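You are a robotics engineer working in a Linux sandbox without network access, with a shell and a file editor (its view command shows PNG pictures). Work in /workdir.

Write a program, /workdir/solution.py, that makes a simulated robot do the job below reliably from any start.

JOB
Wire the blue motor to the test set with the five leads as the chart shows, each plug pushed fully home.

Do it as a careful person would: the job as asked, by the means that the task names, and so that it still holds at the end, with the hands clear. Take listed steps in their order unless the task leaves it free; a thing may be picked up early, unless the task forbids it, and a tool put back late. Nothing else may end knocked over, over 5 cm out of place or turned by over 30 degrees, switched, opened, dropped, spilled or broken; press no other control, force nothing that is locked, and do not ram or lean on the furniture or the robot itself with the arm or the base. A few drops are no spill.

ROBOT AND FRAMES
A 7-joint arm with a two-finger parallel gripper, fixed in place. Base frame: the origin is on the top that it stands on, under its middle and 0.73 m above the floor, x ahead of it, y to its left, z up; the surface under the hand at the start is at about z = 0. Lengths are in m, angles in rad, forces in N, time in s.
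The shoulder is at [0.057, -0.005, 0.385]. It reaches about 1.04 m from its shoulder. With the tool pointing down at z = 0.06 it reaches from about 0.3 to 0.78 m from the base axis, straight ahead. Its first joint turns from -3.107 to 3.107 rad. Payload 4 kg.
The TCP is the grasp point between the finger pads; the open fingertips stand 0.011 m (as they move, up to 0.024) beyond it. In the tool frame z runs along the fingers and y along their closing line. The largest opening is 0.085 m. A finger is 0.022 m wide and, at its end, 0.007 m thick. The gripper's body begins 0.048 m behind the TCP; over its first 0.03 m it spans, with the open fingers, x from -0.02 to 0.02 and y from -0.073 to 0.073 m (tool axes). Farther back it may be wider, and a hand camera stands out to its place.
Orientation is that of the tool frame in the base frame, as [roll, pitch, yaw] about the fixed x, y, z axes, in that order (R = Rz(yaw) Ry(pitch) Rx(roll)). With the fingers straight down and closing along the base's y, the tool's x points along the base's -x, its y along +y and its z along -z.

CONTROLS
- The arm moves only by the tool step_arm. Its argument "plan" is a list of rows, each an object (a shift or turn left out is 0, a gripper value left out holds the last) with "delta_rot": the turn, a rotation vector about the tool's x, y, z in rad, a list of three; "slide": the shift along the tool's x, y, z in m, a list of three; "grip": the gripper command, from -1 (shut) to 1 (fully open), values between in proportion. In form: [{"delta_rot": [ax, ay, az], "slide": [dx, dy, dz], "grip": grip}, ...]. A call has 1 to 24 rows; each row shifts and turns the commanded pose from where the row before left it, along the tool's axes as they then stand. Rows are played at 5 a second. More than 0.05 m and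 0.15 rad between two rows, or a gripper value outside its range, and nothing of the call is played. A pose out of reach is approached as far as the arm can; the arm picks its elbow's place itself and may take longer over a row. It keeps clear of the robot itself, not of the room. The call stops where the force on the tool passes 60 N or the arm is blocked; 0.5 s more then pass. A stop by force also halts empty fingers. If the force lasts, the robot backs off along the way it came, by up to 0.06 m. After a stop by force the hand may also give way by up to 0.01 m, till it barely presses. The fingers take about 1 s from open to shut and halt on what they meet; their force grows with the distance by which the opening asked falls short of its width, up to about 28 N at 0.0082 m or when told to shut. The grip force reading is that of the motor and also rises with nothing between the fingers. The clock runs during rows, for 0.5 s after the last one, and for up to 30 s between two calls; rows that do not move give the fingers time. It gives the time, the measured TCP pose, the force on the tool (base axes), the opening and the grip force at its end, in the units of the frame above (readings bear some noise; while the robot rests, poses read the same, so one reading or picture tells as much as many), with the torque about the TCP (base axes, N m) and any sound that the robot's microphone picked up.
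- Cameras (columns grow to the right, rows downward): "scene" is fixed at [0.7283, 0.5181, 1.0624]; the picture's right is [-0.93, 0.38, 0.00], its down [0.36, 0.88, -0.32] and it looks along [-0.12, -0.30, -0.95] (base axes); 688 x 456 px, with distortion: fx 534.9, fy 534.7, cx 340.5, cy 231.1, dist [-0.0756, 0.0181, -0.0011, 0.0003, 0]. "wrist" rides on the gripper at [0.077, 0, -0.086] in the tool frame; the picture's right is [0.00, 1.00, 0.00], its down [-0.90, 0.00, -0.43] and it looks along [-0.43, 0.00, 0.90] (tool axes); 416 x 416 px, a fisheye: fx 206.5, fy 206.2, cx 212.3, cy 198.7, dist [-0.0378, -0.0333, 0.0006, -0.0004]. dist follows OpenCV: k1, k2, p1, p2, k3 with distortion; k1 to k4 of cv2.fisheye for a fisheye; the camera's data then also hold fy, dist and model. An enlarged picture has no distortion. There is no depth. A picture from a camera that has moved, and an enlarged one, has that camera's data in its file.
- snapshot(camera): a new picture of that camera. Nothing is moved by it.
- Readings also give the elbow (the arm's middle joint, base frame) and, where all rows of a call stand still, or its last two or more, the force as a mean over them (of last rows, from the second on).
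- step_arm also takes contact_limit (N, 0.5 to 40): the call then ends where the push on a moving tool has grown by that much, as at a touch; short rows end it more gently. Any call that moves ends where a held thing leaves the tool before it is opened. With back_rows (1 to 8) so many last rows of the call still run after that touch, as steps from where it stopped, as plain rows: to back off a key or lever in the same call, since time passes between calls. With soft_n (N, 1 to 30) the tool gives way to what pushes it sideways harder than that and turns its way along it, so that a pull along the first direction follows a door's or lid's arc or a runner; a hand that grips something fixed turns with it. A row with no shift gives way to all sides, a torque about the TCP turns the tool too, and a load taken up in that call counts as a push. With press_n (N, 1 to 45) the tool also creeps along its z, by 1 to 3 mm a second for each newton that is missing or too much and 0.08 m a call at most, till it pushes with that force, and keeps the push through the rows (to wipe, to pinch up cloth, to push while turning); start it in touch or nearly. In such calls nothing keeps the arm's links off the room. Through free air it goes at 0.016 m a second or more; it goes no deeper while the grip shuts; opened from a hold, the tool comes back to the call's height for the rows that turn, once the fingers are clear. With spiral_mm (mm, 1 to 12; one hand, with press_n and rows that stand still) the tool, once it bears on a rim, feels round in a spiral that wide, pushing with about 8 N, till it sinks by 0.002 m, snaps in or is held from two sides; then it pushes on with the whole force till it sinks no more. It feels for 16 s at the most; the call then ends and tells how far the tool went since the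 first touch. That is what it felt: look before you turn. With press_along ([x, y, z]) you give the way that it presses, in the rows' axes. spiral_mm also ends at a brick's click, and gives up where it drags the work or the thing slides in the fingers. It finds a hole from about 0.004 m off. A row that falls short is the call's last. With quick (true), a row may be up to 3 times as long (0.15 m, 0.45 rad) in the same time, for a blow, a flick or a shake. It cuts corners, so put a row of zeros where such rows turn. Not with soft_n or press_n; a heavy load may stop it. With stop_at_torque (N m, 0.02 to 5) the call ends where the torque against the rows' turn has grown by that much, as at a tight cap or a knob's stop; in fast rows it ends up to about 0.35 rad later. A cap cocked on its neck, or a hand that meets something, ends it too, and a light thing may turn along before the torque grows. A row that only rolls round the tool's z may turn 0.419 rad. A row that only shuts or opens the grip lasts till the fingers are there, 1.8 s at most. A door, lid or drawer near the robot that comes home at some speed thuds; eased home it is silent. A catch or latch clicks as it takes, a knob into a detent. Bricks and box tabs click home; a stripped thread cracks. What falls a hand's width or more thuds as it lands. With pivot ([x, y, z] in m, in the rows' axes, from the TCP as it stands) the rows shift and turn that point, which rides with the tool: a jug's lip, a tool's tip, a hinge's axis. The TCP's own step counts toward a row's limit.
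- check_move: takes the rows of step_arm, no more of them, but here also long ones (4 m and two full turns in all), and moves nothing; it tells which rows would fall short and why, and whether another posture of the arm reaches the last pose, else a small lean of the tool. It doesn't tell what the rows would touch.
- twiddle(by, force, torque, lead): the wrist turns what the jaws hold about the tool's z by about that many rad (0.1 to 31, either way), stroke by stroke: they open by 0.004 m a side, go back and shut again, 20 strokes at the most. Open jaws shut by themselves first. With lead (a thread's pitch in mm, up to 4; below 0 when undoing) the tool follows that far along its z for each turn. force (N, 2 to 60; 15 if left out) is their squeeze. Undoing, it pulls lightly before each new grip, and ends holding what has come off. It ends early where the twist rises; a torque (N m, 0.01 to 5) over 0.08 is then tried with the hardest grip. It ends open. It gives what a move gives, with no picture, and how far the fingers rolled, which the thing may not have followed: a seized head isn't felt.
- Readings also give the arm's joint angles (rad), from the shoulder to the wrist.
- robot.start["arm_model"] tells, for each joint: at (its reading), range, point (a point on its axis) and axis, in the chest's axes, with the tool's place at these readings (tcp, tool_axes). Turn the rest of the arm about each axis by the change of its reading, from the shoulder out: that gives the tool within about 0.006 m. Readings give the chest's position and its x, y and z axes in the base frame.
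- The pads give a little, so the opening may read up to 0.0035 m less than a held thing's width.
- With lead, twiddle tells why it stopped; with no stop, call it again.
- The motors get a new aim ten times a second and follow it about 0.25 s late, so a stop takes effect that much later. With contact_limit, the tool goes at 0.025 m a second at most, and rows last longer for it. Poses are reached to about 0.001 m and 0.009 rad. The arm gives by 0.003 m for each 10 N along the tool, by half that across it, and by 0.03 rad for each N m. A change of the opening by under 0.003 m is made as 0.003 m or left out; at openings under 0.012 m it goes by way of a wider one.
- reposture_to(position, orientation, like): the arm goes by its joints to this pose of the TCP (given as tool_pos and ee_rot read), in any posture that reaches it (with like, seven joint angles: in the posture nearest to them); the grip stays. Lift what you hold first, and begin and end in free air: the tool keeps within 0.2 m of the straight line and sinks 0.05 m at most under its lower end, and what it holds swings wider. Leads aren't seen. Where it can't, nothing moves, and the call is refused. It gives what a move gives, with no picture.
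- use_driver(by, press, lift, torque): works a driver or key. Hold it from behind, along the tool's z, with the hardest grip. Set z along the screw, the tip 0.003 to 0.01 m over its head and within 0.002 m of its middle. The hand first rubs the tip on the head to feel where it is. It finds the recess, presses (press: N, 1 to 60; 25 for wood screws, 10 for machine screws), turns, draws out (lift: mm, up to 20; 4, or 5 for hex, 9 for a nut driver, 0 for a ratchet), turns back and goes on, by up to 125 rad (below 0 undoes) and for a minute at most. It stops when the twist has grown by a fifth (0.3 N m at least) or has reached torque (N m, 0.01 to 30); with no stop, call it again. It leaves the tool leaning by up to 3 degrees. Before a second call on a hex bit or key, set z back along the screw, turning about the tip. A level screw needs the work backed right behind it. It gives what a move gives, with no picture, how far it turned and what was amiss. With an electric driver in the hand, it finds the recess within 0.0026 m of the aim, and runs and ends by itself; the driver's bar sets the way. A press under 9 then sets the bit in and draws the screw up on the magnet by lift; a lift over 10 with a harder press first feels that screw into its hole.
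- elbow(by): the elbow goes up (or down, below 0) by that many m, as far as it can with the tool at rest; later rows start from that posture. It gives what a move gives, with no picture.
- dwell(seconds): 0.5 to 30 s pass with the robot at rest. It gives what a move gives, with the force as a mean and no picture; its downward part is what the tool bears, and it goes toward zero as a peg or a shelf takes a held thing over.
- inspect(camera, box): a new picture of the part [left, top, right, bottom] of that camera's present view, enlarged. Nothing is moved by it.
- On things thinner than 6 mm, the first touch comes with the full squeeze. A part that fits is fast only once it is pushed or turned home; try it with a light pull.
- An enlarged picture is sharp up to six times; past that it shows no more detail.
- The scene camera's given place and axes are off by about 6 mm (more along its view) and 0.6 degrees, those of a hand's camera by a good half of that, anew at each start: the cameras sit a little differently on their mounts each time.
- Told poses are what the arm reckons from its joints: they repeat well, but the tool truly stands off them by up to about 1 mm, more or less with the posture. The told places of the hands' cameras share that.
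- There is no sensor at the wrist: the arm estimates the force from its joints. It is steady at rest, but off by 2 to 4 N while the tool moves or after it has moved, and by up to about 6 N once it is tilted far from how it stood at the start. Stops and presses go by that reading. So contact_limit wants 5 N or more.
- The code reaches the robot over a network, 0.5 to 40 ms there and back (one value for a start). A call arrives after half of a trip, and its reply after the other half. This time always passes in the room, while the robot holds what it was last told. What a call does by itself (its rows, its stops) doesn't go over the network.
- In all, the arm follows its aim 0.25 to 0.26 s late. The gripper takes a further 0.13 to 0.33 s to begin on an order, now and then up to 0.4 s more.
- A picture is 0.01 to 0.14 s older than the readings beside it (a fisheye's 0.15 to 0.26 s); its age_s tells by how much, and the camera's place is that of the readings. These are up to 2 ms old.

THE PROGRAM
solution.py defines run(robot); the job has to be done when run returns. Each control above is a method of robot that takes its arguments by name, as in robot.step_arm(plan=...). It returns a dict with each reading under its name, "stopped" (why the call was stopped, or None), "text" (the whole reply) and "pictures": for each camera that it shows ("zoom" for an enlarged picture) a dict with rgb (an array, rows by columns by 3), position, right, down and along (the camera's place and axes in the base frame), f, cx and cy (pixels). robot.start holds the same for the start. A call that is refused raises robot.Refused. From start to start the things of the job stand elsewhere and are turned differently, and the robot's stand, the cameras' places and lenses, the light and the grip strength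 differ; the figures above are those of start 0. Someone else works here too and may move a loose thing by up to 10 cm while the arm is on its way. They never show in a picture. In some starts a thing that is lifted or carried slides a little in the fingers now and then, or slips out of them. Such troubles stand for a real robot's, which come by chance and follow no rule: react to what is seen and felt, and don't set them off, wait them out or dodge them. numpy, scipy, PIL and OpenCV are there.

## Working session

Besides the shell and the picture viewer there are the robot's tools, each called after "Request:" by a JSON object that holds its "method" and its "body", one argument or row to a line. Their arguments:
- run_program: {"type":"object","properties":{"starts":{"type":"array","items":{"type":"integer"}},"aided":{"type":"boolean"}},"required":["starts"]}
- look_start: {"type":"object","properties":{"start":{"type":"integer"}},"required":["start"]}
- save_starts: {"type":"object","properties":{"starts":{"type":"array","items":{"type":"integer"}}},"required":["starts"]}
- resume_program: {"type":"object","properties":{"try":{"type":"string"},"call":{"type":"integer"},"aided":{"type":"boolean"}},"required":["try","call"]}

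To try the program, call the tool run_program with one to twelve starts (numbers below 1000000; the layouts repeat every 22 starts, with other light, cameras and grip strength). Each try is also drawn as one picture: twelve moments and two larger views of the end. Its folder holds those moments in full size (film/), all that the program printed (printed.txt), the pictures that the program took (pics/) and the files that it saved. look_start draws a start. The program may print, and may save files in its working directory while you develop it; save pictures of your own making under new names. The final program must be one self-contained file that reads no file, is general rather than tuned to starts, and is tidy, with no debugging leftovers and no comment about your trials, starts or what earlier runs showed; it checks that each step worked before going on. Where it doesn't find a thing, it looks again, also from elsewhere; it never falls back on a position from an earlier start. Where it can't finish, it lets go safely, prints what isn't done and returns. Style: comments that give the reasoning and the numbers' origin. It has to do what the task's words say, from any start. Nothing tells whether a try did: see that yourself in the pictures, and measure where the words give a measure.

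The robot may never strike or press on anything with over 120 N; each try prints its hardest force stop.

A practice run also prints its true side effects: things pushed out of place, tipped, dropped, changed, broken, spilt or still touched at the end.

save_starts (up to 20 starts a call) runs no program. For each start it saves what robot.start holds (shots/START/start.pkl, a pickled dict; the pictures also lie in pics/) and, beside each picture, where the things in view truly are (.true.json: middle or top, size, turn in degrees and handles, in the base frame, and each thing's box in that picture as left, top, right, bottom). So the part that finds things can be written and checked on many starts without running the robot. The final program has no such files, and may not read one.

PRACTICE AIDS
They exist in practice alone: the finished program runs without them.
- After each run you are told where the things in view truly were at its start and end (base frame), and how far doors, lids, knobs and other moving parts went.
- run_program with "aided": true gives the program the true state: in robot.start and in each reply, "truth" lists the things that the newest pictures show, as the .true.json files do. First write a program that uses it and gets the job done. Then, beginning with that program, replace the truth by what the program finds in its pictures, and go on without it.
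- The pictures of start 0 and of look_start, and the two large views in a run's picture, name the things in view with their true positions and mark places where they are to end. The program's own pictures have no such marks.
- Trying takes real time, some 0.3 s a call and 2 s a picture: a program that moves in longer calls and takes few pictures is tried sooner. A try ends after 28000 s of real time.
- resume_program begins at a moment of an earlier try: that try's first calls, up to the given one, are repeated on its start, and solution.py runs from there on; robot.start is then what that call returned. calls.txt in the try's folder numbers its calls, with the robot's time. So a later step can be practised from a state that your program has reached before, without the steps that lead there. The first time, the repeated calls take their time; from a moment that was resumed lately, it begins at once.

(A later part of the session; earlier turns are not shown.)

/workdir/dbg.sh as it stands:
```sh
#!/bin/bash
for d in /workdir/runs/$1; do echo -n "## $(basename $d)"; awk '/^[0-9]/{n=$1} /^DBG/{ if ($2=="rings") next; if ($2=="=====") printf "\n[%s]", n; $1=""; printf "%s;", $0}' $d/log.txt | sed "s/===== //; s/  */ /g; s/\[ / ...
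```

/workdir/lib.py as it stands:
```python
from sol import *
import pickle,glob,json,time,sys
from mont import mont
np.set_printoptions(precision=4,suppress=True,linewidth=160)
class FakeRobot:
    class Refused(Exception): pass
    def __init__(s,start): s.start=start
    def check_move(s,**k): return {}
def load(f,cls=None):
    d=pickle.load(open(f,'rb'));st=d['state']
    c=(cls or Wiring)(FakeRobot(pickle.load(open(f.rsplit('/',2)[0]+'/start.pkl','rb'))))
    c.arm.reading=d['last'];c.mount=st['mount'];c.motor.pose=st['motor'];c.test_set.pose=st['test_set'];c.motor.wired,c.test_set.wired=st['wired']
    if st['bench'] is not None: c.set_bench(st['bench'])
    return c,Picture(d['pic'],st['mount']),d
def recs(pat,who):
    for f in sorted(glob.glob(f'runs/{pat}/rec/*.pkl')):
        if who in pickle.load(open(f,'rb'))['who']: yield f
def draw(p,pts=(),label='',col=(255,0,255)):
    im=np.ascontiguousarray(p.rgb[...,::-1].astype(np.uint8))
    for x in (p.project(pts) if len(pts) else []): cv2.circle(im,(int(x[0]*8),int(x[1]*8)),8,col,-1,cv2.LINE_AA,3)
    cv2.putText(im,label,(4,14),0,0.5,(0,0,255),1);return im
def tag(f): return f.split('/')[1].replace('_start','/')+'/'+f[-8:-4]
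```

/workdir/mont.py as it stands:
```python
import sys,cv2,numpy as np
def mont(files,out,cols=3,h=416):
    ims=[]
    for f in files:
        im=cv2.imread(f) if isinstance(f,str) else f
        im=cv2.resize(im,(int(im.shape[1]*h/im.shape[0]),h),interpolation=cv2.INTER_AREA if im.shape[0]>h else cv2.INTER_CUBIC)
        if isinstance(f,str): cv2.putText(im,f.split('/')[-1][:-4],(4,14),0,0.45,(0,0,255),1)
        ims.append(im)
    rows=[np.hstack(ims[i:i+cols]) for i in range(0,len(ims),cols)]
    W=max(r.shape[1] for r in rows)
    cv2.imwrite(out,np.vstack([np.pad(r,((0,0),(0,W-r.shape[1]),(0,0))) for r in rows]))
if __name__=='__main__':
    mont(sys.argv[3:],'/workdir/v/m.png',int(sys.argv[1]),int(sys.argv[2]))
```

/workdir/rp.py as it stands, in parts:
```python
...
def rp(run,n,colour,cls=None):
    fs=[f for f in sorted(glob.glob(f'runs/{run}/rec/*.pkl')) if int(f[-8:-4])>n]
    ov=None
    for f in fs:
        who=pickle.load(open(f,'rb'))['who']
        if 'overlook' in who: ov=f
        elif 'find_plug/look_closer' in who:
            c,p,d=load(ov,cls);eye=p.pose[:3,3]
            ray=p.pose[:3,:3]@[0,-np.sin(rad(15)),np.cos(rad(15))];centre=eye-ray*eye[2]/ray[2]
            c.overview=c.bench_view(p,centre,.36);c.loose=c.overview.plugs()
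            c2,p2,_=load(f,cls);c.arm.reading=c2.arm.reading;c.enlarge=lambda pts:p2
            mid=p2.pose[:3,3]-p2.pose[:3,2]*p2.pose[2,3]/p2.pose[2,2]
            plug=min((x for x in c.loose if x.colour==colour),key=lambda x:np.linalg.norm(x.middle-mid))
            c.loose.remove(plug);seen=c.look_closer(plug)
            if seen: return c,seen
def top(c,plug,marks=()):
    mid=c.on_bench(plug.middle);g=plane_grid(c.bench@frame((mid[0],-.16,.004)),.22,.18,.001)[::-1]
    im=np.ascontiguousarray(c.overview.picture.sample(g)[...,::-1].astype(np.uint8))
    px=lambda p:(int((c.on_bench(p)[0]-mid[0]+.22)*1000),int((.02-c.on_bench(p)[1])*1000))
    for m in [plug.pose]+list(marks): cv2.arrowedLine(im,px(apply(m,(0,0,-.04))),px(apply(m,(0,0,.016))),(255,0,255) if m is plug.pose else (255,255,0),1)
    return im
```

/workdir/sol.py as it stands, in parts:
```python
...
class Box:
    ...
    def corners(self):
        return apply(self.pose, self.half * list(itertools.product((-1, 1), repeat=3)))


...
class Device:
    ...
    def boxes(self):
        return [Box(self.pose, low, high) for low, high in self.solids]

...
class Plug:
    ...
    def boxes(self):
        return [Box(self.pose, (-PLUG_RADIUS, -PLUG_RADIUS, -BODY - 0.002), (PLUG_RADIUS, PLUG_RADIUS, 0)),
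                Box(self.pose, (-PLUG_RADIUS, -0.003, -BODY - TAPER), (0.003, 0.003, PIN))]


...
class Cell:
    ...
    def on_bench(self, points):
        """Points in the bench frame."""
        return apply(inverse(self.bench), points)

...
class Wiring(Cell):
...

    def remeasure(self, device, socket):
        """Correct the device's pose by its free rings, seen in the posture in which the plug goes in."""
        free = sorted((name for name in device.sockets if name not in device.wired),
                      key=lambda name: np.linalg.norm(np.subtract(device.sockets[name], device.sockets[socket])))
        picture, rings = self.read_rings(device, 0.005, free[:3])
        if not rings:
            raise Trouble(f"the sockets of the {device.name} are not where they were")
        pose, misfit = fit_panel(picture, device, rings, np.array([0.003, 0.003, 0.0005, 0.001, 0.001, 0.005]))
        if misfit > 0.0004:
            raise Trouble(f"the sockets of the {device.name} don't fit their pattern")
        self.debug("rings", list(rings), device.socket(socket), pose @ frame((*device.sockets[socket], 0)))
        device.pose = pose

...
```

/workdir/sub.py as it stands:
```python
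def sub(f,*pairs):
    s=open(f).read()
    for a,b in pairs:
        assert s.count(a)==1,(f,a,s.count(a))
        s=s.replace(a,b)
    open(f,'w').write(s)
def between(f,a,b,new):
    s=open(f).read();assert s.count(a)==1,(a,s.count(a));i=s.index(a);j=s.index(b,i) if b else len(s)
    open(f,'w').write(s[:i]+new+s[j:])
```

```bash
cd /workdir && s(){ awk -v a=$2 -v b=$3 '/^[0-9]/{n=$1} n>=a&&n<=b' runs/$1/log.txt | grep -v ' pic ' | sed 's/ q \[[^]]*\]//; s/; the commanded pose is now the measured one//' | cut -c1-190; }; s 017_start28 394 419; echo; s 017_start34 148 168; echo; s 017_start26 476 515
```

```text
DBG rings ['U1', 'Z2', 'E'] [ 0.   0.3 -0.3]
DBG over [0.2 0.1 1.3]
396 step t 553.3 p [0.3261, 0.0391, 0.1953] F [0.5, -0.7, -0.7] gap 0.0127 nnect/wire/enter/move/attempt/play 
397 step t 555.6 p [0.3293, 0.0731, 0.188] F [-0.4, -1.3, -1.9] gap 0.0127 rk/connect/wire/enter/attempt/play 
398 step t 556.4 p [0.3285, 0.0643, 0.19] F [-1.4, -0.6, -1.3] gap 0.0127 /enter/settle_at/move/attempt/play 
399 step t 557.1 p [0.3283, 0.0648, 0.1881] F [-0.4, -1.0, -1.2] gap 0.0127 /enter/settle_at/move/attempt/play 
400 step t 557.8 p [0.3286, 0.0648, 0.1893] F [-0.5, -0.2, -2.5] gap 0.0127 /enter/settle_at/move/attempt/play 
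401 step t 559.6 p [0.3285, 0.0644, 0.1785] F [-0.6, -2.0, 1.0] gap 0.0127 rk/connect/wire/enter/attempt/play 
402 step t 562.5 p [0.3282, 0.0646, 0.1686] F [-1.1, -0.6, -3.3] gap 0.0127 t/wire/push_home/push/attempt/play ['heard: snap', 'stopped in row 12: the force on the tool changed by as much as
DBG push True -1.4
403 step t 563.6 p [0.3286, 0.0645, 0.1698] F [-0.9, -2.4, -1.7] gap 0.0216 h_home/press_shoulder/open_to/play 
404 step t 564.9 p [0.3281, 0.0645, 0.2036] F [-1.3, -0.5, -0.9] gap 0.0216 e/press_shoulder/move/attempt/play 
405 step t 565.6 p [0.3268, 0.0744, 0.203] F [-0.1, -3.3, -1.2] gap 0.0216 oulder/settle_at/move/attempt/play 
406 step t 566.4 p [0.3279, 0.0737, 0.2044] F [-0.2, -1.8, -1.6] gap 0.0216 oulder/settle_at/move/attempt/play 
407 step t 567.1 p [0.3265, 0.0744, 0.2042] F [-0.4, -1.8, -0.7] gap 0.0216 oulder/settle_at/move/attempt/play 
408 step t 567.8 p [0.3265, 0.0737, 0.2031] F [0.1, 0.1, -0.2] gap 0.0216 oulder/settle_at/move/attempt/play 
409 step t 569.2 p [0.3266, 0.0738, 0.2032] F [0.2, 0.0, -0.1] gap 0.0097 h_home/press_shoulder/open_to/play 
410 step t 571.3 p [0.3268, 0.0737, 0.1943] F [0.4, -1.3, -0.7] gap 0.0108 e/press_shoulder/push/attempt/play ['stopped in row 7: the force on the tool changed by as much as was asked; the c
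DBG touch -0.6
411 step t 572.4 p [0.3276, 0.0716, 0.1976] F [-1.0, -5.8, 10.5] gap 0.0032 h_home/press_shoulder/open_to/play 
412 step t 574.4 p [0.3277, 0.0716, 0.1955] F [-0.5, -3.7, -1.0] gap 0.0027 e/press_shoulder/push/attempt/play ['heard: pop', 'stopped in row 7: the force on the tool changed by as much as w
413 step t 575.5 p [0.327, 0.0734, 0.1963] F [0.1, -2.2, -1.0] gap 0.0127 h_home/press_shoulder/open_to/play ['heard: thud']
414 step t 576.2 p [0.3271, 0.0743, 0.2039] F [0.5, -2.4, -1.5] gap 0.0127 oulder/settle_at/move/attempt/play 
415 step t 577.5 p [0.3269, 0.0738, 0.2041] F [0.6, -1.9, -0.8] gap 0.0092 h_home/press_shoulder/open_to/play 
416 step t 579.6 p [0.3266, 0.0739, 0.1902] F [0.5, 0.5, -0.2] gap 0.0092 e/press_shoulder/push/attempt/play 
DBG touch -4.7
417 step t 580.8 p [0.3266, 0.074, 0.1901] F [0.5, 0.5, -0.1] gap 0.0224 onnect/wire/push_home/open_to/play 
418 step t 582.3 p [0.328, 0.0641, 0.1719] F [0.1, 0.1, -2.1] gap 0.0224 t/wire/push_home/move/attempt/play 
419 step t 583.6 p [0.3279, 0.0641, 0.172] F [1.3, 0.2, -1.9] gap 0.0 onnect/wire/push_home/open_to/play 
DBG TROUBLE the plug didn't go home

148 step t 222.2 p [0.3546, 0.1911, 0.1883] F [-1.7, -1.7, -0.4] gap 0.0137 /enter/settle_at/move/attempt/play 
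149 step t 222.9 p [0.3555, 0.1903, 0.1875] F [-1.2, -0.5, 0.8] gap 0.0137 /enter/settle_at/move/attempt/play 
150 step t 224.6 p [0.3554, 0.1899, 0.1772] F [0.4, -0.5, 4.4] gap 0.0137 rk/connect/wire/enter/attempt/play 
151 step t 228.2 p [0.3554, 0.1904, 0.1632] F [0.2, -0.5, 0.7] gap 0.0133 t/wire/push_home/push/attempt/play ['heard: snap', 'stopped in row 15: the force on the tool changed by as much as w
DBG push True -5.6
152 step t 229.3 p [0.3558, 0.1892, 0.1633] F [-0.3, 0.2, 0.1] gap 0.022 h_home/press_shoulder/open_to/play 
153 step t 230.8 p [0.3553, 0.1897, 0.2037] F [-0.8, 0.3, 0.0] gap 0.022 e/press_shoulder/move/attempt/play 
154 step t 231.6 p [0.3549, 0.2009, 0.2038] F [-1.4, 1.4, -0.7] gap 0.022 oulder/settle_at/move/attempt/play 
155 step t 232.3 p [0.3557, 0.1989, 0.2036] F [-1.4, 1.4, -0.5] gap 0.022 oulder/settle_at/move/attempt/play 
156 step t 233.0 p [0.3541, 0.2012, 0.2048] F [-0.8, -0.1, -0.2] gap 0.022 oulder/settle_at/move/attempt/play 
157 step t 233.8 p [0.3549, 0.1995, 0.2039] F [-0.9, -0.6, 1.1] gap 0.022 oulder/settle_at/move/attempt/play 
158 step t 234.9 p [0.355, 0.1995, 0.2039] F [-0.9, -0.5, 0.9] gap 0.0101 h_home/press_shoulder/open_to/play 
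159 step t 237.0 p [0.355, 0.1998, 0.1943] F [-1.6, -0.3, 2.3] gap 0.0104 e/press_shoulder/push/attempt/play ['stopped in row 7: the force on the tool changed by as much as was asked; the co
DBG touch -0.8
160 step t 238.2 p [0.3557, 0.1978, 0.198] F [-1.7, -4.0, 12.1] gap 0.0036 h_home/press_shoulder/open_to/play 
161 step t 240.2 p [0.3546, 0.1981, 0.2007] F [-3.4, -5.3, 13.5] gap 0.0025 e/press_shoulder/push/attempt/play ['heard: pop', 'stopped in row 7: the force on the tool changed by as much as w
162 step t 242.2 p [0.354, 0.1972, 0.2009] F [-0.3, -0.5, 1.8] gap 0.013 h_home/press_shoulder/open_to/play 
163 step t 242.9 p [0.3555, 0.2026, 0.2002] F [-1.5, -1.0, 1.8] gap 0.013 oulder/settle_at/move/attempt/play 
164 step t 243.7 p [0.3557, 0.2006, 0.204] F [0.0, -1.3, 2.6] gap 0.013 oulder/settle_at/move/attempt/play 
165 step t 244.4 p [0.3545, 0.1995, 0.2041] F [-0.8, -1.1, 1.4] gap 0.013 oulder/settle_at/move/attempt/play 
166 step t 245.1 p [0.3548, 0.2003, 0.2038] F [-0.4, -1.4, 1.2] gap 0.013 oulder/settle_at/move/attempt/play 
167 step t 246.4 p [0.3549, 0.2003, 0.2037] F [-0.4, -1.5, 1.3] gap 0.0101 h_home/press_shoulder/open_to/play 
168 step t 248.3 p [0.3536, 0.2013, 0.1916] F [-1.5, 1.2, 5.1] gap 0.0104 e/press_shoulder/push/attempt/play 
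DBG touch -3.5

DBG over [0.9 0.1 0.4]
477 step t 663.1 p [0.4057, 0.091, 0.1945] F [-1.9, -0.1, 0.1] gap 0.0127 nnect/wire/enter/move/attempt/play 
478 step t 665.4 p [0.3961, 0.1234, 0.1867] F [-2.3, 1.6, -0.4] gap 0.0127 rk/connect/wire/enter/attempt/play 
479 step t 666.1 p [0.3985, 0.1138, 0.1883] F [-2.2, 1.7, -0.7] gap 0.0127 /enter/settle_at/move/attempt/play 
480 step t 666.9 p [0.3988, 0.1151, 0.1885] F [-1.5, 2.0, -1.2] gap 0.0127 /enter/settle_at/move/attempt/play 
481 step t 667.6 p [0.3993, 0.1147, 0.1875] F [-1.2, 2.1, -1.6] gap 0.0127 /enter/settle_at/move/attempt/play 
482 step t 668.3 p [0.3991, 0.1147, 0.1884] F [-1.8, 2.5, -1.3] gap 0.0127 /enter/settle_at/move/attempt/play 
483 step t 670.0 p [0.3991, 0.115, 0.1772] F [0.3, -0.5, 2.0] gap 0.0127 rk/connect/wire/enter/attempt/play 
484 step t 673.6 p [0.3994, 0.1144, 0.1634] F [-0.9, 0.9, 1.4] gap 0.0127 t/wire/push_home/push/attempt/play ['heard: snap', 'stopped in row 15: the force on the tool changed by as much as w
DBG push True -5.6
485 step t 674.5 p [0.3983, 0.1148, 0.1631] F [-0.6, 0.3, 0.2] gap 0.022 h_home/press_shoulder/open_to/play 
486 step t 676.0 p [0.3982, 0.1146, 0.2035] F [-1.6, 1.7, -3.7] gap 0.022 e/press_shoulder/move/attempt/play 
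487 step t 676.8 p [0.3925, 0.1205, 0.2034] F [-1.6, 0.0, -1.7] gap 0.022 oulder/settle_at/move/attempt/play 
488 step t 677.9 p [0.3926, 0.1211, 0.204] F [-1.9, 0.9, -0.5] gap 0.0099 h_home/press_shoulder/open_to/play 
489 step t 680.1 p [0.3933, 0.1206, 0.194] F [-0.4, 0.5, 0.1] gap 0.0112 e/press_shoulder/push/attempt/play ['stopped in row 8: the force on the tool changed by as much as was asked; the com
DBG touch -0.8
490 step t 681.2 p [0.3948, 0.119, 0.1973] F [1.4, -1.6, 6.4] gap 0.0037 h_home/press_shoulder/open_to/play 
491 step t 683.5 p [0.3971, 0.1194, 0.2006] F [0.4, 0.5, 7.3] gap 0.0031 e/press_shoulder/push/attempt/play ['heard: pop', 'stopped in row 9: the force on the tool changed by as much as was 
492 step t 685.8 p [0.3976, 0.1192, 0.202] F [-1.8, 1.5, -1.2] gap 0.0127 h_home/press_shoulder/open_to/play 
493 step t 686.5 p [0.3912, 0.1207, 0.1978] F [-1.3, 1.9, 0.5] gap 0.0127 oulder/settle_at/move/attempt/play 
494 step t 687.2 p [0.3913, 0.12, 0.2035] F [0.1, 0.8, -1.2] gap 0.0127 oulder/settle_at/move/attempt/play 
495 step t 688.0 p [0.3924, 0.1211, 0.2046] F [0.3, 1.1, -1.7] gap 0.0127 oulder/settle_at/move/attempt/play 
496 step t 688.7 p [0.3921, 0.1206, 0.2033] F [-0.6, 1.9, -0.6] gap 0.0127 oulder/settle_at/move/attempt/play 
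497 step t 689.9 p [0.3921, 0.1206, 0.2033] F [0.1, 1.9, -0.7] gap 0.0099 h_home/press_shoulder/open_to/play 
498 step t 691.4 p [0.3928, 0.1211, 0.198] F [0.2, 1.9, 0.7] gap 0.0099 e/press_shoulder/push/attempt/play ['stopped in row 5: the force on the tool changed by as much as was asked; the com'
DBG touch 3.2
499 step t 692.5 p [0.3927, 0.1224, 0.1997] F [2.4, 4.7, 0.8] gap 0.0028 h_home/press_shoulder/open_to/play 
500 step t 694.7 p [0.3929, 0.1224, 0.1997] F [0.5, 4.3, 0.8] gap 0.0028 e/press_shoulder/push/attempt/play ['stopped in row 8: the force on the tool changed by as much as was asked; the com
501 step t 695.8 p [0.3924, 0.1213, 0.1986] F [-2.2, 1.3, 0.1] gap 0.0127 h_home/press_shoulder/open_to/play 
502 step t 696.5 p [0.3919, 0.1202, 0.2038] F [-0.6, 0.8, -2.0] gap 0.0127 oulder/settle_at/move/attempt/play 
503 step t 697.7 p [0.392, 0.1205, 0.2037] F [-0.4, 1.2, -1.6] gap 0.0081 h_home/press_shoulder/open_to/play 
504 step t 699.3 p [0.392, 0.1214, 0.1999] F [-1.0, 1.1, 0.7] gap 0.0081 e/press_shoulder/push/attempt/play ['stopped in row 5: the force on the tool changed by as much as was asked; the com
DBG touch 5.1
505 step t 700.4 p [0.3922, 0.1218, 0.2001] F [0.0, 5.0, 0.8] gap 0.0028 h_home/press_shoulder/open_to/play 
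506 step t 702.6 p [0.3919, 0.1222, 0.1996] F [-0.5, 3.2, 2.3] gap 0.0025 e/press_shoulder/push/attempt/play ['stopped in row 8: the force on the tool changed by as much as was asked; the co
507 step t 703.8 p [0.3924, 0.12, 0.1986] F [-1.4, 1.7, 0.3] gap 0.0127 h_home/press_shoulder/open_to/play 
508 step t 704.5 p [0.3924, 0.1211, 0.2043] F [-0.3, -0.2, -1.5] gap 0.0127 oulder/settle_at/move/attempt/play 
509 step t 705.2 p [0.3917, 0.1201, 0.2037] F [-1.0, 1.3, -1.5] gap 0.0127 oulder/settle_at/move/attempt/play 
510 step t 705.9 p [0.3931, 0.1213, 0.2036] F [-0.8, 1.7, -1.4] gap 0.0127 oulder/settle_at/move/attempt/play 
511 step t 706.6 p [0.3917, 0.1204, 0.2034] F [-0.6, 1.8, -0.2] gap 0.0127 oulder/settle_at/move/attempt/play 
512 step t 707.9 p [0.3917, 0.1202, 0.2041] F [-0.9, 1.1, -0.9] gap 0.0096 h_home/press_shoulder/open_to/play 
513 step t 709.5 p [0.3917, 0.121, 0.1998] F [-1.8, 1.4, 1.5] gap 0.0096 e/press_shoulder/push/attempt/play ['stopped in row 6: the force on the tool changed by as much as was asked; the com
DBG touch 5.0
514 step t 710.8 p [0.3913, 0.1199, 0.1996] F [-1.8, 0.9, 0.1] gap 0.0223 onnect/wire/push_home/open_to/play 
515 step t 712.5 p [0.4003, 0.1142, 0.1726] F [-1.1, 0.3, -0.2] gap 0.0223 t/wire/push_home/move/attempt/play 
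```

```bash
cd /workdir && s(){ awk -v a=$2 -v b=$3 '/^[0-9]/{n=$1} n>=a&&n<=b' runs/$1/log.txt | sed 's/ q \[[^]]*\]//; s/; the commanded pose is now the measured one//' | cut -c1-170; }; s 017_start22 676 700; ls runs/017_start22/pics | wc -l; python - <<'EOF'
from lib import *
ims=[]
for run,lo,hi in (('017_start22',670,860),('017_start25',750,920),('017_start36',460,560)):
    for f in sorted(glob.glob(f'runs/{run}/rec/*.pkl')):
        if lo<=int(f[-8:-4])<=hi:
            d=pickle.load(open(f,'rb'))
            if 'remeasure' in d['who']:
                im=cv2.resize(np.ascontiguousarray(d['pic']['rgb'][...,::-1]),(400,400),interpolation=cv2.INTER_AREA);cv2.putText(im,tag(f),(4,14),0,.5,(0,0,255),1);ims.append(im)
mont(ims,'v/m.png',4,400)
EOF
```

```text
676 step t 962.9 p [0.7604, 0.2498, 0.0399] F [-3.3, -2.0, -0.5] gap 0.0218 ick_up/settle_at/move/attempt/play 
677 step t 964.5 p [0.7613, 0.2501, 0.0247] F [-5.3, -1.9, 4.4] gap 0.0218 /connect/wire/pick_up/attempt/play 
678 step t 966.0 p [0.7622, 0.2498, 0.0248] F [-4.2, -0.6, 4.0] gap 0.0129 /connect/wire/pick_up/open_to/play 
679 step t 968.1 p [0.748, 0.2299, 0.0979] F [-3.2, -1.1, -2.9] gap 0.0129 nnect/wire/carry/move/attempt/play 
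680 step t 970.3 p [0.735, 0.2068, 0.1554] F [-2.6, 0.5, -1.3] gap 0.0129 nnect/wire/carry/move/attempt/play 
681 step t 972.4 p [0.7265, 0.1913, 0.1975] F [-4.2, -1.3, -0.8] gap 0.0129 nnect/wire/carry/move/attempt/play 
682 step t 974.7 p [0.741, 0.0723, 0.1909] F [-4.4, -0.4, -0.1] gap 0.0129 nnect/wire/carry/move/attempt/play 
683 step t 975.4 p [0.7414, 0.0722, 0.1734] F [-4.2, -0.2, 0.0] gap 0.0129 nnect/wire/carry/move/attempt/play 
684 dwel t 976.5 p [0.7413, 0.0725, 0.1727] F [-4.1, -0.3, -0.4] gap 0.0129 work/connect/wire/rest 
685 pic zoom f 936.3 onnect/wire/remeasure/read_rings/enlarge
DBG rings ['L', 'N1'] [-0.1 -0.   0.2]
686 pic zoom f 894.5 work/connect/wire/held_pose/enlarge
DBG over [ 1.   0.3 -1.5]
687 step t 978.0 p [0.7416, 0.0734, 0.1245] F [-3.3, -0.8, 0.5] gap 0.0129 nnect/wire/enter/move/attempt/play 
688 step t 980.4 p [0.738, 0.108, 0.1179] F [-3.7, -1.1, -1.3] gap 0.0129 rk/connect/wire/enter/attempt/play 
689 step t 981.2 p [0.7379, 0.0986, 0.1174] F [-2.6, 0.5, -0.7] gap 0.0129 /enter/settle_at/move/attempt/play 
690 step t 981.9 p [0.7388, 0.0989, 0.1185] F [-3.4, -0.3, -0.8] gap 0.0129 /enter/settle_at/move/attempt/play 
691 step t 982.6 p [0.7391, 0.0989, 0.117] F [-3.4, 0.1, 0.3] gap 0.0129 /enter/settle_at/move/attempt/play 
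692 step t 983.5 p [0.7393, 0.0979, 0.1187] F [-3.3, 0.2, -0.8] gap 0.0129 /enter/settle_at/move/attempt/play 
693 step t 985.2 p [0.7388, 0.0994, 0.1107] F [-5.9, 0.8, 7.6] gap 0.0129 rk/connect/wire/enter/attempt/play 
694 step t 988.4 p [0.7391, 0.0983, 0.106] F [-4.0, 0.2, 1.8] gap 0.0129 t/wire/push_home/push/attempt/play ['stopped in row 13: the force on the tool changed by as much 
DBG push False 7.2
695 step t 989.5 p [0.7383, 0.0985, 0.1048] F [-3.7, 0.1, -1.6] gap 0.0218 h_home/press_shoulder/open_to/play 
696 step t 990.9 p [0.7383, 0.0986, 0.1364] F [-3.2, -1.7, -1.7] gap 0.0218 e/press_shoulder/move/attempt/play 
697 step t 991.6 p [0.7399, 0.1072, 0.135] F [-4.4, -3.7, -0.4] gap 0.0218 oulder/settle_at/move/attempt/play 
698 step t 992.4 p [0.7393, 0.1077, 0.1359] F [-4.1, -2.6, -1.4] gap 0.0218 oulder/settle_at/move/attempt/play 
699 step t 993.5 p [0.7392, 0.1076, 0.1358] F [-4.1, -2.6, -1.3] gap 0.0096 h_home/press_shoulder/open_to/play 
700 step t 995.2 p [0.7402, 0.1048, 0.1362] F [-4.4, -4.8, 4.1] gap 0.0041 e/press_shoulder/push/attempt/play ['stopped in row 6: the force on the tool changed by as much
DBG touch 9.7
202
```

View /workdir/v/m.png

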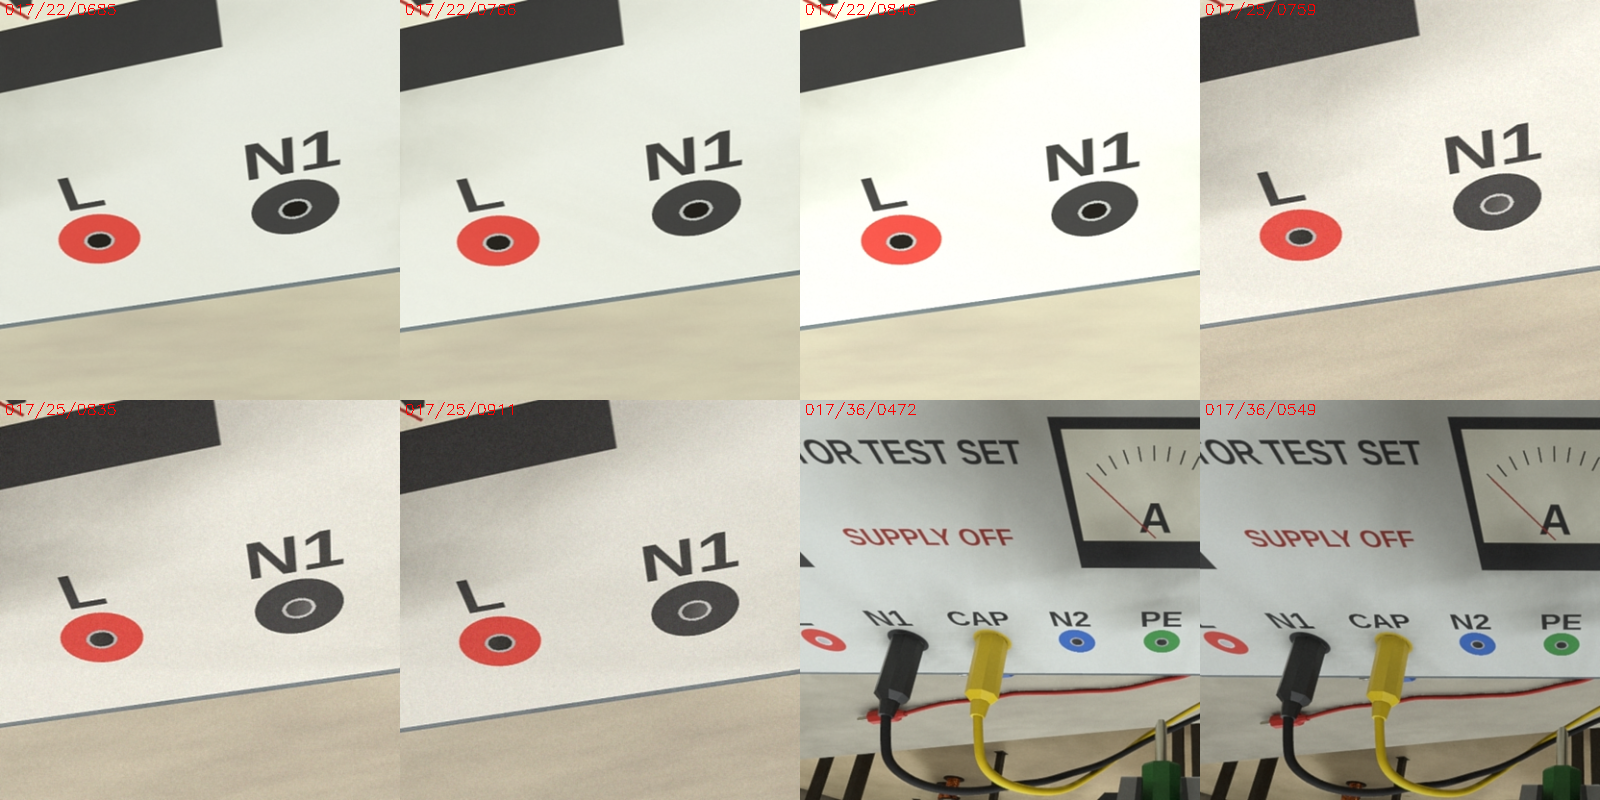

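```bash
cd /workdir && sed -n '690,696p' runs/017_start22/calls.txt | cut -c1-400; ls runs/017_start22; python - <<'EOF'
import glob,re,numpy as np
for run in sorted(glob.glob('runs/01[567]*')):
    L=open(run+'/log.txt').read().split('\n');who=''
    for i,l in enumerate(L):
        if '=====' in l: who=l[10:]
        if l.startswith('DBG over'): ov=l[9:]
        if l.startswith('DBG push') and '017' in run:
            st=[x for x in L[i-8:i] if ' step ' in x][-3:]
            P=[np.array(eval(re.search(r' p (\[.*?\])',x).group(1))) for x in st];F=[np.array(eval(re.search(r' F (\[.*?\])',x).group(1))) for x in st]
            print(run[-2:],st[-1].split()[0],who.ljust(16),l[9:].ljust(11),'dF',np.round(F[1]-F[0],1),'dP',np.round((P[1]-P[0])*1000,1),np.round((P[2]-P[0])*1000,1),ov,re.search(r'gap \S+',st[-1]).group(0)[4:],re.search(r'row \d+',st[-1]).group(0) if 'row' in st[-1] else '')
EOF
```

```text
690 981.9 s step_arm
691 982.6 s step_arm
692 983.5 s step_arm
693 985.2 s step_arm
694 988.4 s step_arm
695 989.5 s step_arm
696 990.9 s step_arm
calls.txt
film
film.png
log.txt
pics
printed.txt
rec
solution.py
start.pkl
22 136 black motor      True 0.7    dF [ 0.8 -0.1  4.5] dP [  0.2   0.5 -10.1] [ -0.1  -0.4 -18.4] [1.  0.2 0.2] 0.0129 row 11
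22 299 yellow motor     True -0.1   dF [-1.  -0.1  5.1] dP [  0.1   0.7 -10.2] [  0.1   0.3 -19.1] [-0.6  0.3  0.9] 0.0129 row 11
22 382 yellow test set  True 0.2    dF [0.7 0.6 3.8] dP [  0.4   0.5 -11.7] [  0.9   0.  -19.5] [-0.5  0.4  1.3] 0.0129 row 14
22 429 green motor      True 0.3    dF [-0.5 -1.3  5.1] dP [  0.5   0.4 -10.8] [  0.5   0.4 -18.6] [-0.2  0.2  0.2] 0.0129 row 12
22 506 green test set   True 0.2    dF [-1.1 -1.   8.3] dP [-0.3  0.9 -7.7] [  0.2   0.8 -18.8] [-0.8 -0.   1.2] 0.0129 row 14
22 555 blue motor       True 0.1    dF [-0.8  0.1  7.9] dP [-0.1  0.3 -7.9] [ -0.3  -0.1 -18.6] [-0.2  0.3 -0.1] 0.0129 row 12
22 601 blue test set    True 0.1    dF [-1.8 -0.5  8.6] dP [ 0.3 -0.2 -7.3] [  0.7   0.1 -18.1] [-1.1 -0.1 -1.2] 0.0129 row 15
22 644 red motor        True -0.1   dF [ 1.9 -0.7  7.4] dP [-0.2  0.  -7.9] [ -0.2  -0.2 -18.9] [ 0.3  0.1 -0.8] 0.0129 row 13
22 694 red test set     False 7.2   dF [-2.6  0.6  8.4] dP [-0.5  1.5 -8. ] [ -0.2   0.4 -12.7] [ 1.   0.3 -1.5] 0.0129 row 13
22 774 red test set     False 6.2   dF [-2.9  0.8  7.7] dP [ 0.3  1.4 -6.4] [  0.4  -0.4 -12.4] [ 1.5 -0.3 -0.1] 0.0129 row 14
22 853 red test set     True -0.2   dF [-0.9 -0.4  5.5] dP [-0.5  1.1 -8.1] [  0.1   1.  -19.5] [-0.4  0.1 -0.5] 0.0129 row 16
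25 110 black motor      True 0.5    dF [-0.4  2.9  2.1] dP [  0.3   0.6 -10.4] [  0.    0.6 -18.7] [-0.1  0.6  0. ] 0.0129 row 12
25 318 yellow motor     True -4.5   dF [ 2.  -0.3  3.2] dP [ -0.6  -0.5 -10. ] [ -0.7  -0.1 -23.5] [0.7 0.5 0. ] 0.0137 row 15
25 396 yellow test set  True -0.2   dF [-1.6  1.6  5.6] dP [ 0.9  2.1 -6.9] [  1.3   2.3 -18.5] [-2.2  0.7  0.3] 0.0129 row 16
25 447 green motor      True 0.6    dF [0.5 1.8 3.8] dP [ -0.1   0.3 -10.3] [ -0.4   0.5 -18. ] [-0.5  0.4 -0.1] 0.0129 row 12
25 493 green test set   True 0.0    dF [-1.6  0.5  3.4] dP [ 0.   0.1 -9.8] [  0.8   0.2 -18.8] [-0.2  0.5 -0.4] 0.0133 row 15
25 539 blue motor       True -0.9   dF [-0.3 -1.3  3.7] dP [  0.3   1.  -11.1] [  0.4   1.2 -20.5] [-0.1  0.8  0.2] 0.0129 row 13
25 620 blue test set    True 0.0    dF [-1.5 -1.   5.1] dP [-0.3  0.4 -7.7] [  0.2   0.8 -19.2] [-0.4  0.4 -0.7] 0.0129 row 15
25 699 red motor        True -0.0   dF [-0.6  1.4  4.2] dP [ 0.5  1.  -9.2] [  0.5   1.  -19.2] [-0.8  0.7  0.4] 0.0129 row 12
25 766 red test set     False 6.0   dF [-3.6  1.3  6.9] dP [-0.2  0.7 -7.7] [  0.4   0.7 -13.4] [1.1 0.5 0.1] 0.0129 row 13
25 841 red test set     False 4.8   dF [-1.9 -2.5  6.8] dP [ 0.6  0.2 -7.2] [  1.    1.7 -14.1] [ 0.2  0.3 -0.1] 0.0133 row 14
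25 917 red test set     True -2.0   dF [0.7 1.4 5.9] dP [-0.1  0.4 -7.2] [ -0.5   0.9 -21.1] [0.5 0.6 0.6] 0.0133 row 15
26 107 black motor      True -5.6   dF [3.2 1.8 2.6] dP [ 0.   0.4 -9.3] [  0.5  -0.5 -24.4] [1.3 0.3 0. ] 0.0127 row 14
26 169 black test set   True -4.4   dF [-2.9 -0.3  6.7] dP [-0.1  1.9 -7.3] [  0.    1.4 -23.8] [ 0.5  0.1 -1.1] 0.0127 row 17
26 231 yellow motor     True -5.3   dF [2.2 2.  3.9] dP [-1.  -0.2 -9.4] [ -0.5  -1.  -23.8] [0.8 0.1 0.2] 0.0127 row 15
26 315 yellow test set  True -0.6   dF [-3.4  2.4  5. ] dP [ 0.1  1.  -6.8] [  0.4  -0.4 -19.4] [-0.3 -0.4 -0.5] 0.0127 row 15
26 363 green motor      True -5.5   dF [-2.1 -0.9  0.9] dP [ 0.3 -0.4 -9.4] [  0.5  -0.3 -24.2] [-0.1 -0.1  0.5] 0.0127 row 15
26 423 green test set   True -3.3   dF [-2.7 -2.1  7.9] dP [-0.8  0.5 -8.4] [ -0.5   0.8 -23.3] [ 2.  -0.2 -2. ] 0.0127 row 15
26 484 blue motor       True -5.6   dF [ 2.1 -3.   3.3] dP [  0.    0.3 -11.2] [  0.3  -0.3 -25. ] [0.9 0.1 0.4] 0.0127 row 15
28 151 black motor      True -0.4   dF [ 2.3 -0.5  2.7] dP [ -0.5   0.4 -11.4] [ -0.9   1.  -19.8] [-0.4 -0.2  0.3] 0.0127 row 11
28 218 black test set   True -0.5   dF [0.2 0.6 6.3] dP [ 0.5  0.4 -7.2] [  0.6   0.5 -19. ] [-0.2 -0.5  0.3] 0.0132 row 15
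28 264 yellow motor     True -6.6   dF [-0.8  2.9  5.8] dP [-0.1  0.7 -8.2] [ -0.2   0.4 -25.6] [-0.4 -0.1  0.9] 0.0127 row 15
28 354 yellow test set  True -0.2   dF [-2.8  0.1  6.8] dP [-0.1 -0.2 -7.4] [  0.5   0.5 -18.8] [-0.4 -0.  -0.2] 0.0127 row 15
28 402 green motor      True -1.4   dF [-0.1 -1.8  3.5] dP [ -0.1  -0.4 -10.8] [ -0.4  -0.2 -20.7] [0.2 0.1 1.3] 0.0127 row 12
28 555 green test set   True -2.5   dF [-3.4 -4.2  6.4] dP [ 0.   0.6 -7.7] [  0.3   0.6 -21.4] [ 0.8 -0.2  0.1] 0.0127 row 15
28 615 blue motor       True -1.0   dF [2.  0.7 2.3] dP [-0.5  0.4 -8.9] [ -0.3   0.7 -19.1] [-0.   0.1  0.4] 0.0127 row 12
28 749 blue test set    True 0.3    dF [-3.6 -0.4  6.6] dP [ 1.   0.1 -7.5] [  0.5   0.3 -18.4] [ 0.3 -0.1 -0.1] 0.0127 row 12
28 791 red motor        True -1.4   dF [0.  0.4 4.4] dP [ 0.4  0.6 -9.8] [  0.1   0.7 -20.4] [-0.3  0.   0.4] 0.0127 row 13
28 850 red test set     True -1.0   dF [-1.3 -1.4  7.1] dP [-0.1  1.2 -8. ] [  0.3   1.4 -20. ] [-0.8  0.1  0.2] 0.0127 row 16
30 131 black motor      True -0.2   dF [-0.6  0.3  3.3] dP [  0.7   0.1 -10.5] [  0.3   0.1 -19.6] [-0.4  0.4  0.1] 0.0127 row 12
30 282 black test set   True -0.2   dF [ 0.7 -1.7  0.4] dP [ -0.8  -0.5 -11.1] [ -0.6  -0.5 -16.3] [-1.1  0.7 -1.2] 0.0127 row 13
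30 326 yellow motor     True -0.9   dF [-1.   0.2  5.1] dP [ -0.3   0.  -10.6] [ -0.4   0.3 -19.9] [-0.3  0.3  1.8] 0.0127 row 12
30 451 yellow test set  True 0.0    dF [-2.1 -1.2  8. ] dP [-0.5  0.3 -7.4] [  0.2   0.  -18.5] [-0.4  0.2 -0.1] 0.0127 row 15
30 497 green motor      True 0.1    dF [1.8 2.5 4.1] dP [ -0.3  -0.4 -10.4] [  0.   -0.3 -19.4] [0.5 0.2 0. ] 0.0127 row 12
30 576 green test set   True -0.2   dF [-0.4  0.1  5.6] dP [ 0.8  0.8 -7. ] [  1.    0.5 -18.3] [ 2.2 -0.2  1.4] 0.0132 row 14
30 645 blue motor       True -0.3   dF [ 1.2 -0.7  8.1] dP [ 0.   0.1 -8. ] [  0.1   0.1 -19.2] [0.3 0.7 0.6] 0.0127 row 13
30 704 blue test set    True -0.9   dF [-0.5  0.6  6.7] dP [ 0.  -0.6 -8.1] [  0.8  -0.8 -20.4] [-0.5 -0.2  4.2] 0.0127 row 15
30 975 red test set     True -1.0   dF [-1.9  0.3  4.4] dP [-0.1  1.6 -6.9] [  0.5   1.2 -19.1] [ 0.1  0.8 -0. ] 0.0132 row 16
31 134 black motor      True 0.1    dF [-0.3 -0.2  4. ] dP [  0.1   0.6 -10.6] [  0.1   0.1 -19.2] [-0.1  0.   0.2] 0.0128 row 11
31 427 yellow motor     True -0.1   dF [1.4 0.3 3.7] dP [ 0.3  0.2 -9.8] [  0.1   0.2 -19.2] [-0.1  0.2  0.5] 0.0128 row 13
31 470 yellow test set  True -0.2   dF [-2.4  0.7  5.5] dP [ 1.2  0.5 -9.1] [  1.4   0.9 -19.7] [-2.1 -0.5 -0.8] 0.0128 row 15
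31 520 green motor      True -0.3   dF [ 0.6 -2.2  1.9] dP [  0.3   0.  -10.7] [  0.2   0.3 -19.4] [-0.3 -0.1  0.1] 0.0128 row 12
31 564 green test set   True 0.0    dF [ 1.1 -0.3  1.7] dP [  0.4   1.4 -10.6] [  1.    1.1 -19.5] [-0.8 -0.3  1.3] 0.0128 row 14
31 612 blue motor       True -0.4   dF [-1.  -0.1  6.2] dP [-0.4  0.5 -8.8] [ -0.5   0.4 -19.9] [-0.1 -0.   0. ] 0.0128 row 12
31 796 blue test set    True -0.1   dF [-2.1 -0.2  5.2] dP [ 0.4 -0.1 -7.2] [  1.    0.3 -18.8] [-0.4 -0.3  0.1] 0.0128 row 15
31 841 red motor        True -0.4   dF [3.2 0.7 5.8] dP [-0.5  0.4 -7.9] [ -0.5   0.2 -19.1] [ 0.1 -0.  -0. ] 0.0128 row 13
31 882 red test set     True -0.4   dF [-2.9 -0.4  5.7] dP [ 0.4  0.7 -7.5] [  1.1   0.4 -19.7] [-0.3 -0.5  0.2] 0.0128 row 16
34 151 black motor      True -5.6   dF [1.6 0.  3.6] dP [ -0.1  -0.4 -10.3] [ -0.1   0.1 -24.3] [ 0.   0.2 -0.1] 0.0133 row 15
34 508 black test set   True -1.1   dF [-2.4  0.8  6.7] dP [ 0.2  1.2 -7.3] [  0.9  -0.7 -20.4] [ 1.  -0.1 -1.5] 0.013 row 16
34 555 yellow motor     False -0.9  dF [-0.9  0.7  1.3] dP [  6.2   1.9 -17.2] [  7.1   1.6 -17.8] [ 0.5  0.  -0.6] 0.0133 row 8
34 690 yellow motor     False -1.7  dF [ 2.1  4.3 -1.9] dP [  5.6   0.5 -16.9] [  6.3   0.2 -17.7] [-1.1 -0.3 -0.9] 0.013 row 8
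34 789 yellow motor     False -1.6  dF [-0.8 -0.6 -1.8] dP [  7.8  -0.3 -17.2] [  8.4   0.1 -17.9] [-0.6  0.   1. ] 0.0133 row 8
34 1405 green motor      False 13.1  dF [-2.3  2.1  8.2] dP [ 6.3  4.7 -1.6] [ 3.5  7.  -2.5] [-0.6 -0.   1.4] 0.0133 row 9
34 1517 green test set   True -0.4   dF [-0.9  1.3  6.8] dP [ 0.2  0.  -7.5] [  0.5   0.2 -18.9] [-0.5 -0.2 -0. ] 0.0133 row 15
34 2120 red test set     True 0.0    dF [-2.1 -1.2  4.8] dP [ 0.3  0.8 -6.5] [  0.8   0.5 -18.1] [-0.4  0.   0.3] 0.013 row 16
36 139 black motor      True -1.0   dF [-0.1  0.5  3.2] dP [  0.2   0.3 -10.3] [ -0.1   0.2 -19.9] [ 3.3 -0.   0.2] 0.0132 row 12
36 220 black test set   True -5.4   dF [-1.7  0.4  4.4] dP [ 0.5  0.3 -8.1] [  0.4   0.4 -24.7] [-0.6 -0.2  0.6] 0.0128 row 16
36 280 yellow motor     True -0.7   dF [0.3 0.7 3.1] dP [ -0.4  -0.2 -10.9] [ -0.7   0.  -20.2] [-0.  -0.1  0.5] 0.0128 row 11
36 362 yellow test set  True -0.5   dF [-0.4  1.6  6.6] dP [-0.7  1.  -8.4] [ -0.2   1.1 -20.1] [-1.6  0.   0.6] 0.0128 row 14
36 407 green motor      True -0.0   dF [0.4 1.  1.9] dP [  0.2   0.4 -10.8] [  0.3  -0.8 -18.8] [1.8 0.3 0.3] 0.0128 row 10
36 478 green test set   False 7.6   dF [-0.1 -0.7  2.2] dP [-0.4  0.9 -6.9] [ -0.2  -0.7 -11.6] [ 1.6  0.1 -0.7] 0.0128 row 12
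36 557 green test set   True -1.6   dF [-1.7 -0.9  7. ] dP [ 0.6  0.7 -7.7] [  0.4   1.1 -20.6] [1.  0.2 0.3] 0.0128 row 13
36 649 blue motor       True -0.5   dF [3.1 2.4 3.4] dP [ -0.3   0.  -10.6] [ -0.4  -0.2 -20. ] [0.2 0.1 0.1] 0.0128 row 11
36 695 blue test set    True -0.4   dF [-0.1 -0.9  3.4] dP [  0.   -0.2 -10. ] [  0.6  -0.1 -19.2] [ 0.1 -0.5  1.1] 0.0128 row 14
36 740 red motor        True -1.2   dF [-0.5 -1.8  6.5] dP [ 0.5  0.6 -8.8] [  0.7   1.5 -20.3] [-0.4 -0.  -0.2] 0.0128 row 12
36 788 red test set     True -1.2   dF [0.5 1.1 4.5] dP [ 1.3  0.  -9.2] [  1.8   0.2 -20.7] [-0.9 -0.3 -0.4] 0.0128 row 16
```

```bash
cd /workdir && cat > tops.py <<'EOF'
# usage: tops.py run:call:colour ...   rectified overviews after these calls
from rp import *
ims=[]
for a in sys.argv[1:]:
    run,n,col=a.split(':');r=rp(run.replace('/','_start'),int(n),col)
    if not r: continue
    c,plug=r
    im=top(c,plug);cv2.putText(im,a,(4,14),0,.5,(0,0,255),1)
    mid=c.on_bench(plug.middle);px=lambda p:(int((c.on_bench(p)[0]-mid[0]+.22)*1000),int((.02-c.on_bench(p)[1])*1000))
    for b in [c.motor.boxes()[1],c.motor.boxes()[4],c.test_set.boxes()[0],STAND[0]]:
        P=b.corners()[[0,2,6,4]];cv2.polylines(im,[np.array([px(p) for p in P])],True,(0,255,0),1)
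    ims.append(im)
mont(ims,'v/m.png',4,360)
EOF
python tops.py 017/30:706:red 017/30:738:red 017/30:767:red 017/30:879:red 017/26:649:blue 017/26:683:blue 017/26:711:blue 017/26:738:blue 017/34:1519:blue 017/34:1550:blue 017/34:1681:blue 017/26:1125:red 017/22:138:black 017/25:112:black 017/31:136:black 017/30:133:black
```

```text
Traceback (most recent call last):
  File "/workdir/tops.py", line 5, in <module>
    run,n,col=a.split(':');r=rp(run.replace('/','_start'),int(n),col)
                             ~~^^^^^^^^^^^^^^^^^^^^^^^^^^^^^^^^^^^^^^
  File "/workdir/rp.py", line 15, in rp
    plug=min((x for x in c.loose if x.colour==colour),key=lambda x:np.linalg.norm(x.middle-mid))
ValueError: min() iterable argument is empty
```

View /workdir/v/m.png

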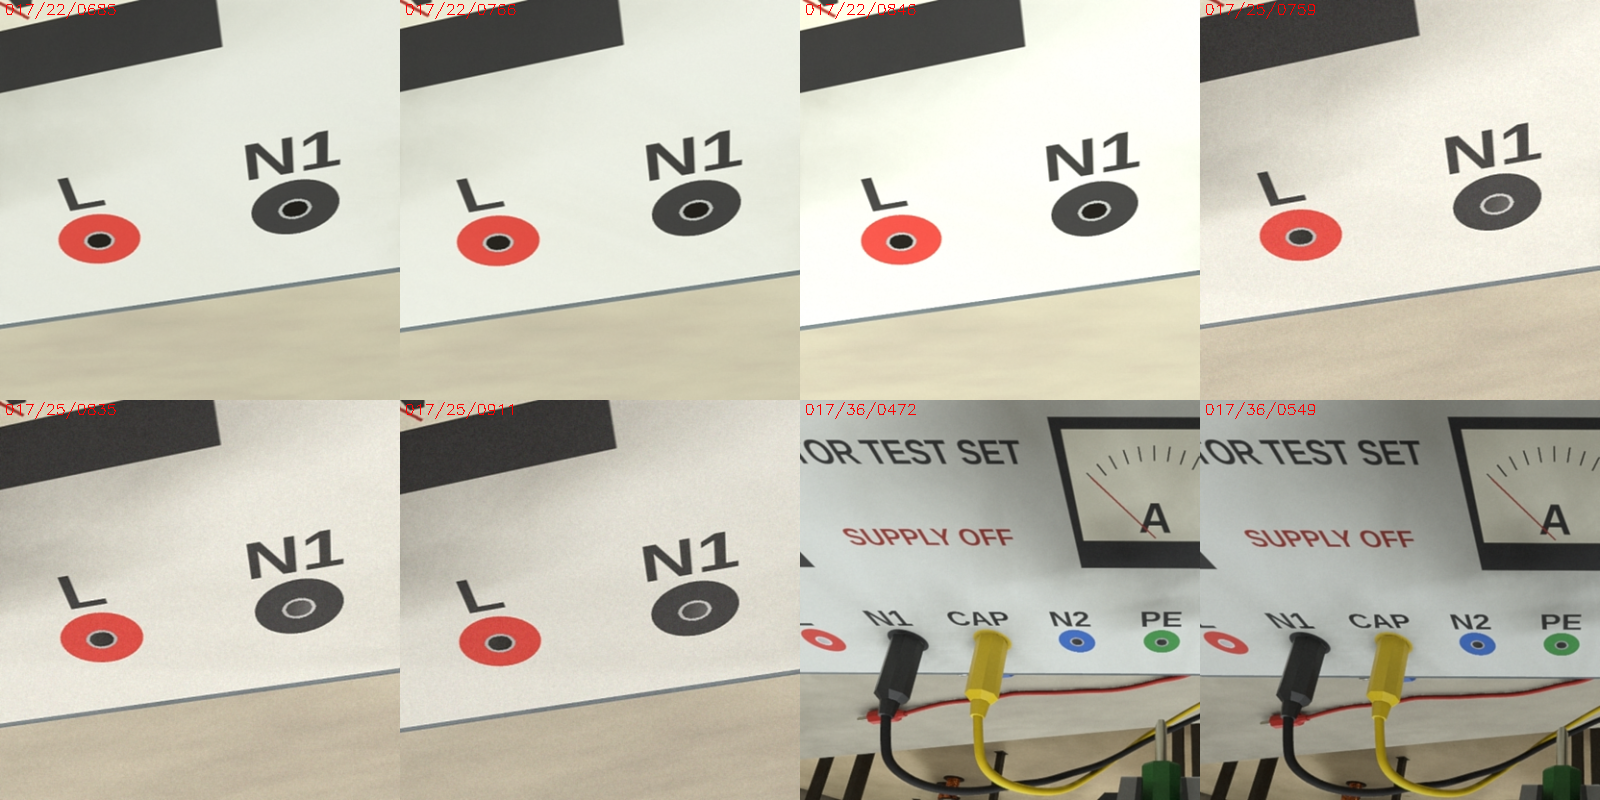

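```bash
cd /workdir && python - <<'EOF'
from sub import *
sub('rp.py',("            plug=min((x for x in c.loose if x.colour==colour),key=lambda x:np.linalg.norm(x.middle-mid))\n","            plug=min((x for x in c.loose if x.colour==colour),key=lambda x:np.linalg.norm(x.middle-mid),default=None)\n            if plug is None: print('none',run,n);return\n"))
EOF
python tops.py 017/30:706:red 017/30:738:red 017/30:767:red 017/30:879:red 017/26:649:blue 017/26:683:blue 017/26:711:blue 017/26:738:blue 017/34:1519:blue 017/34:1550:blue 017/34:1681:blue 017/26:1125:red 017/22:138:black 017/25:112:black 017/31:136:black 017/30:133:black
```

```text
none 017_start31 136
```

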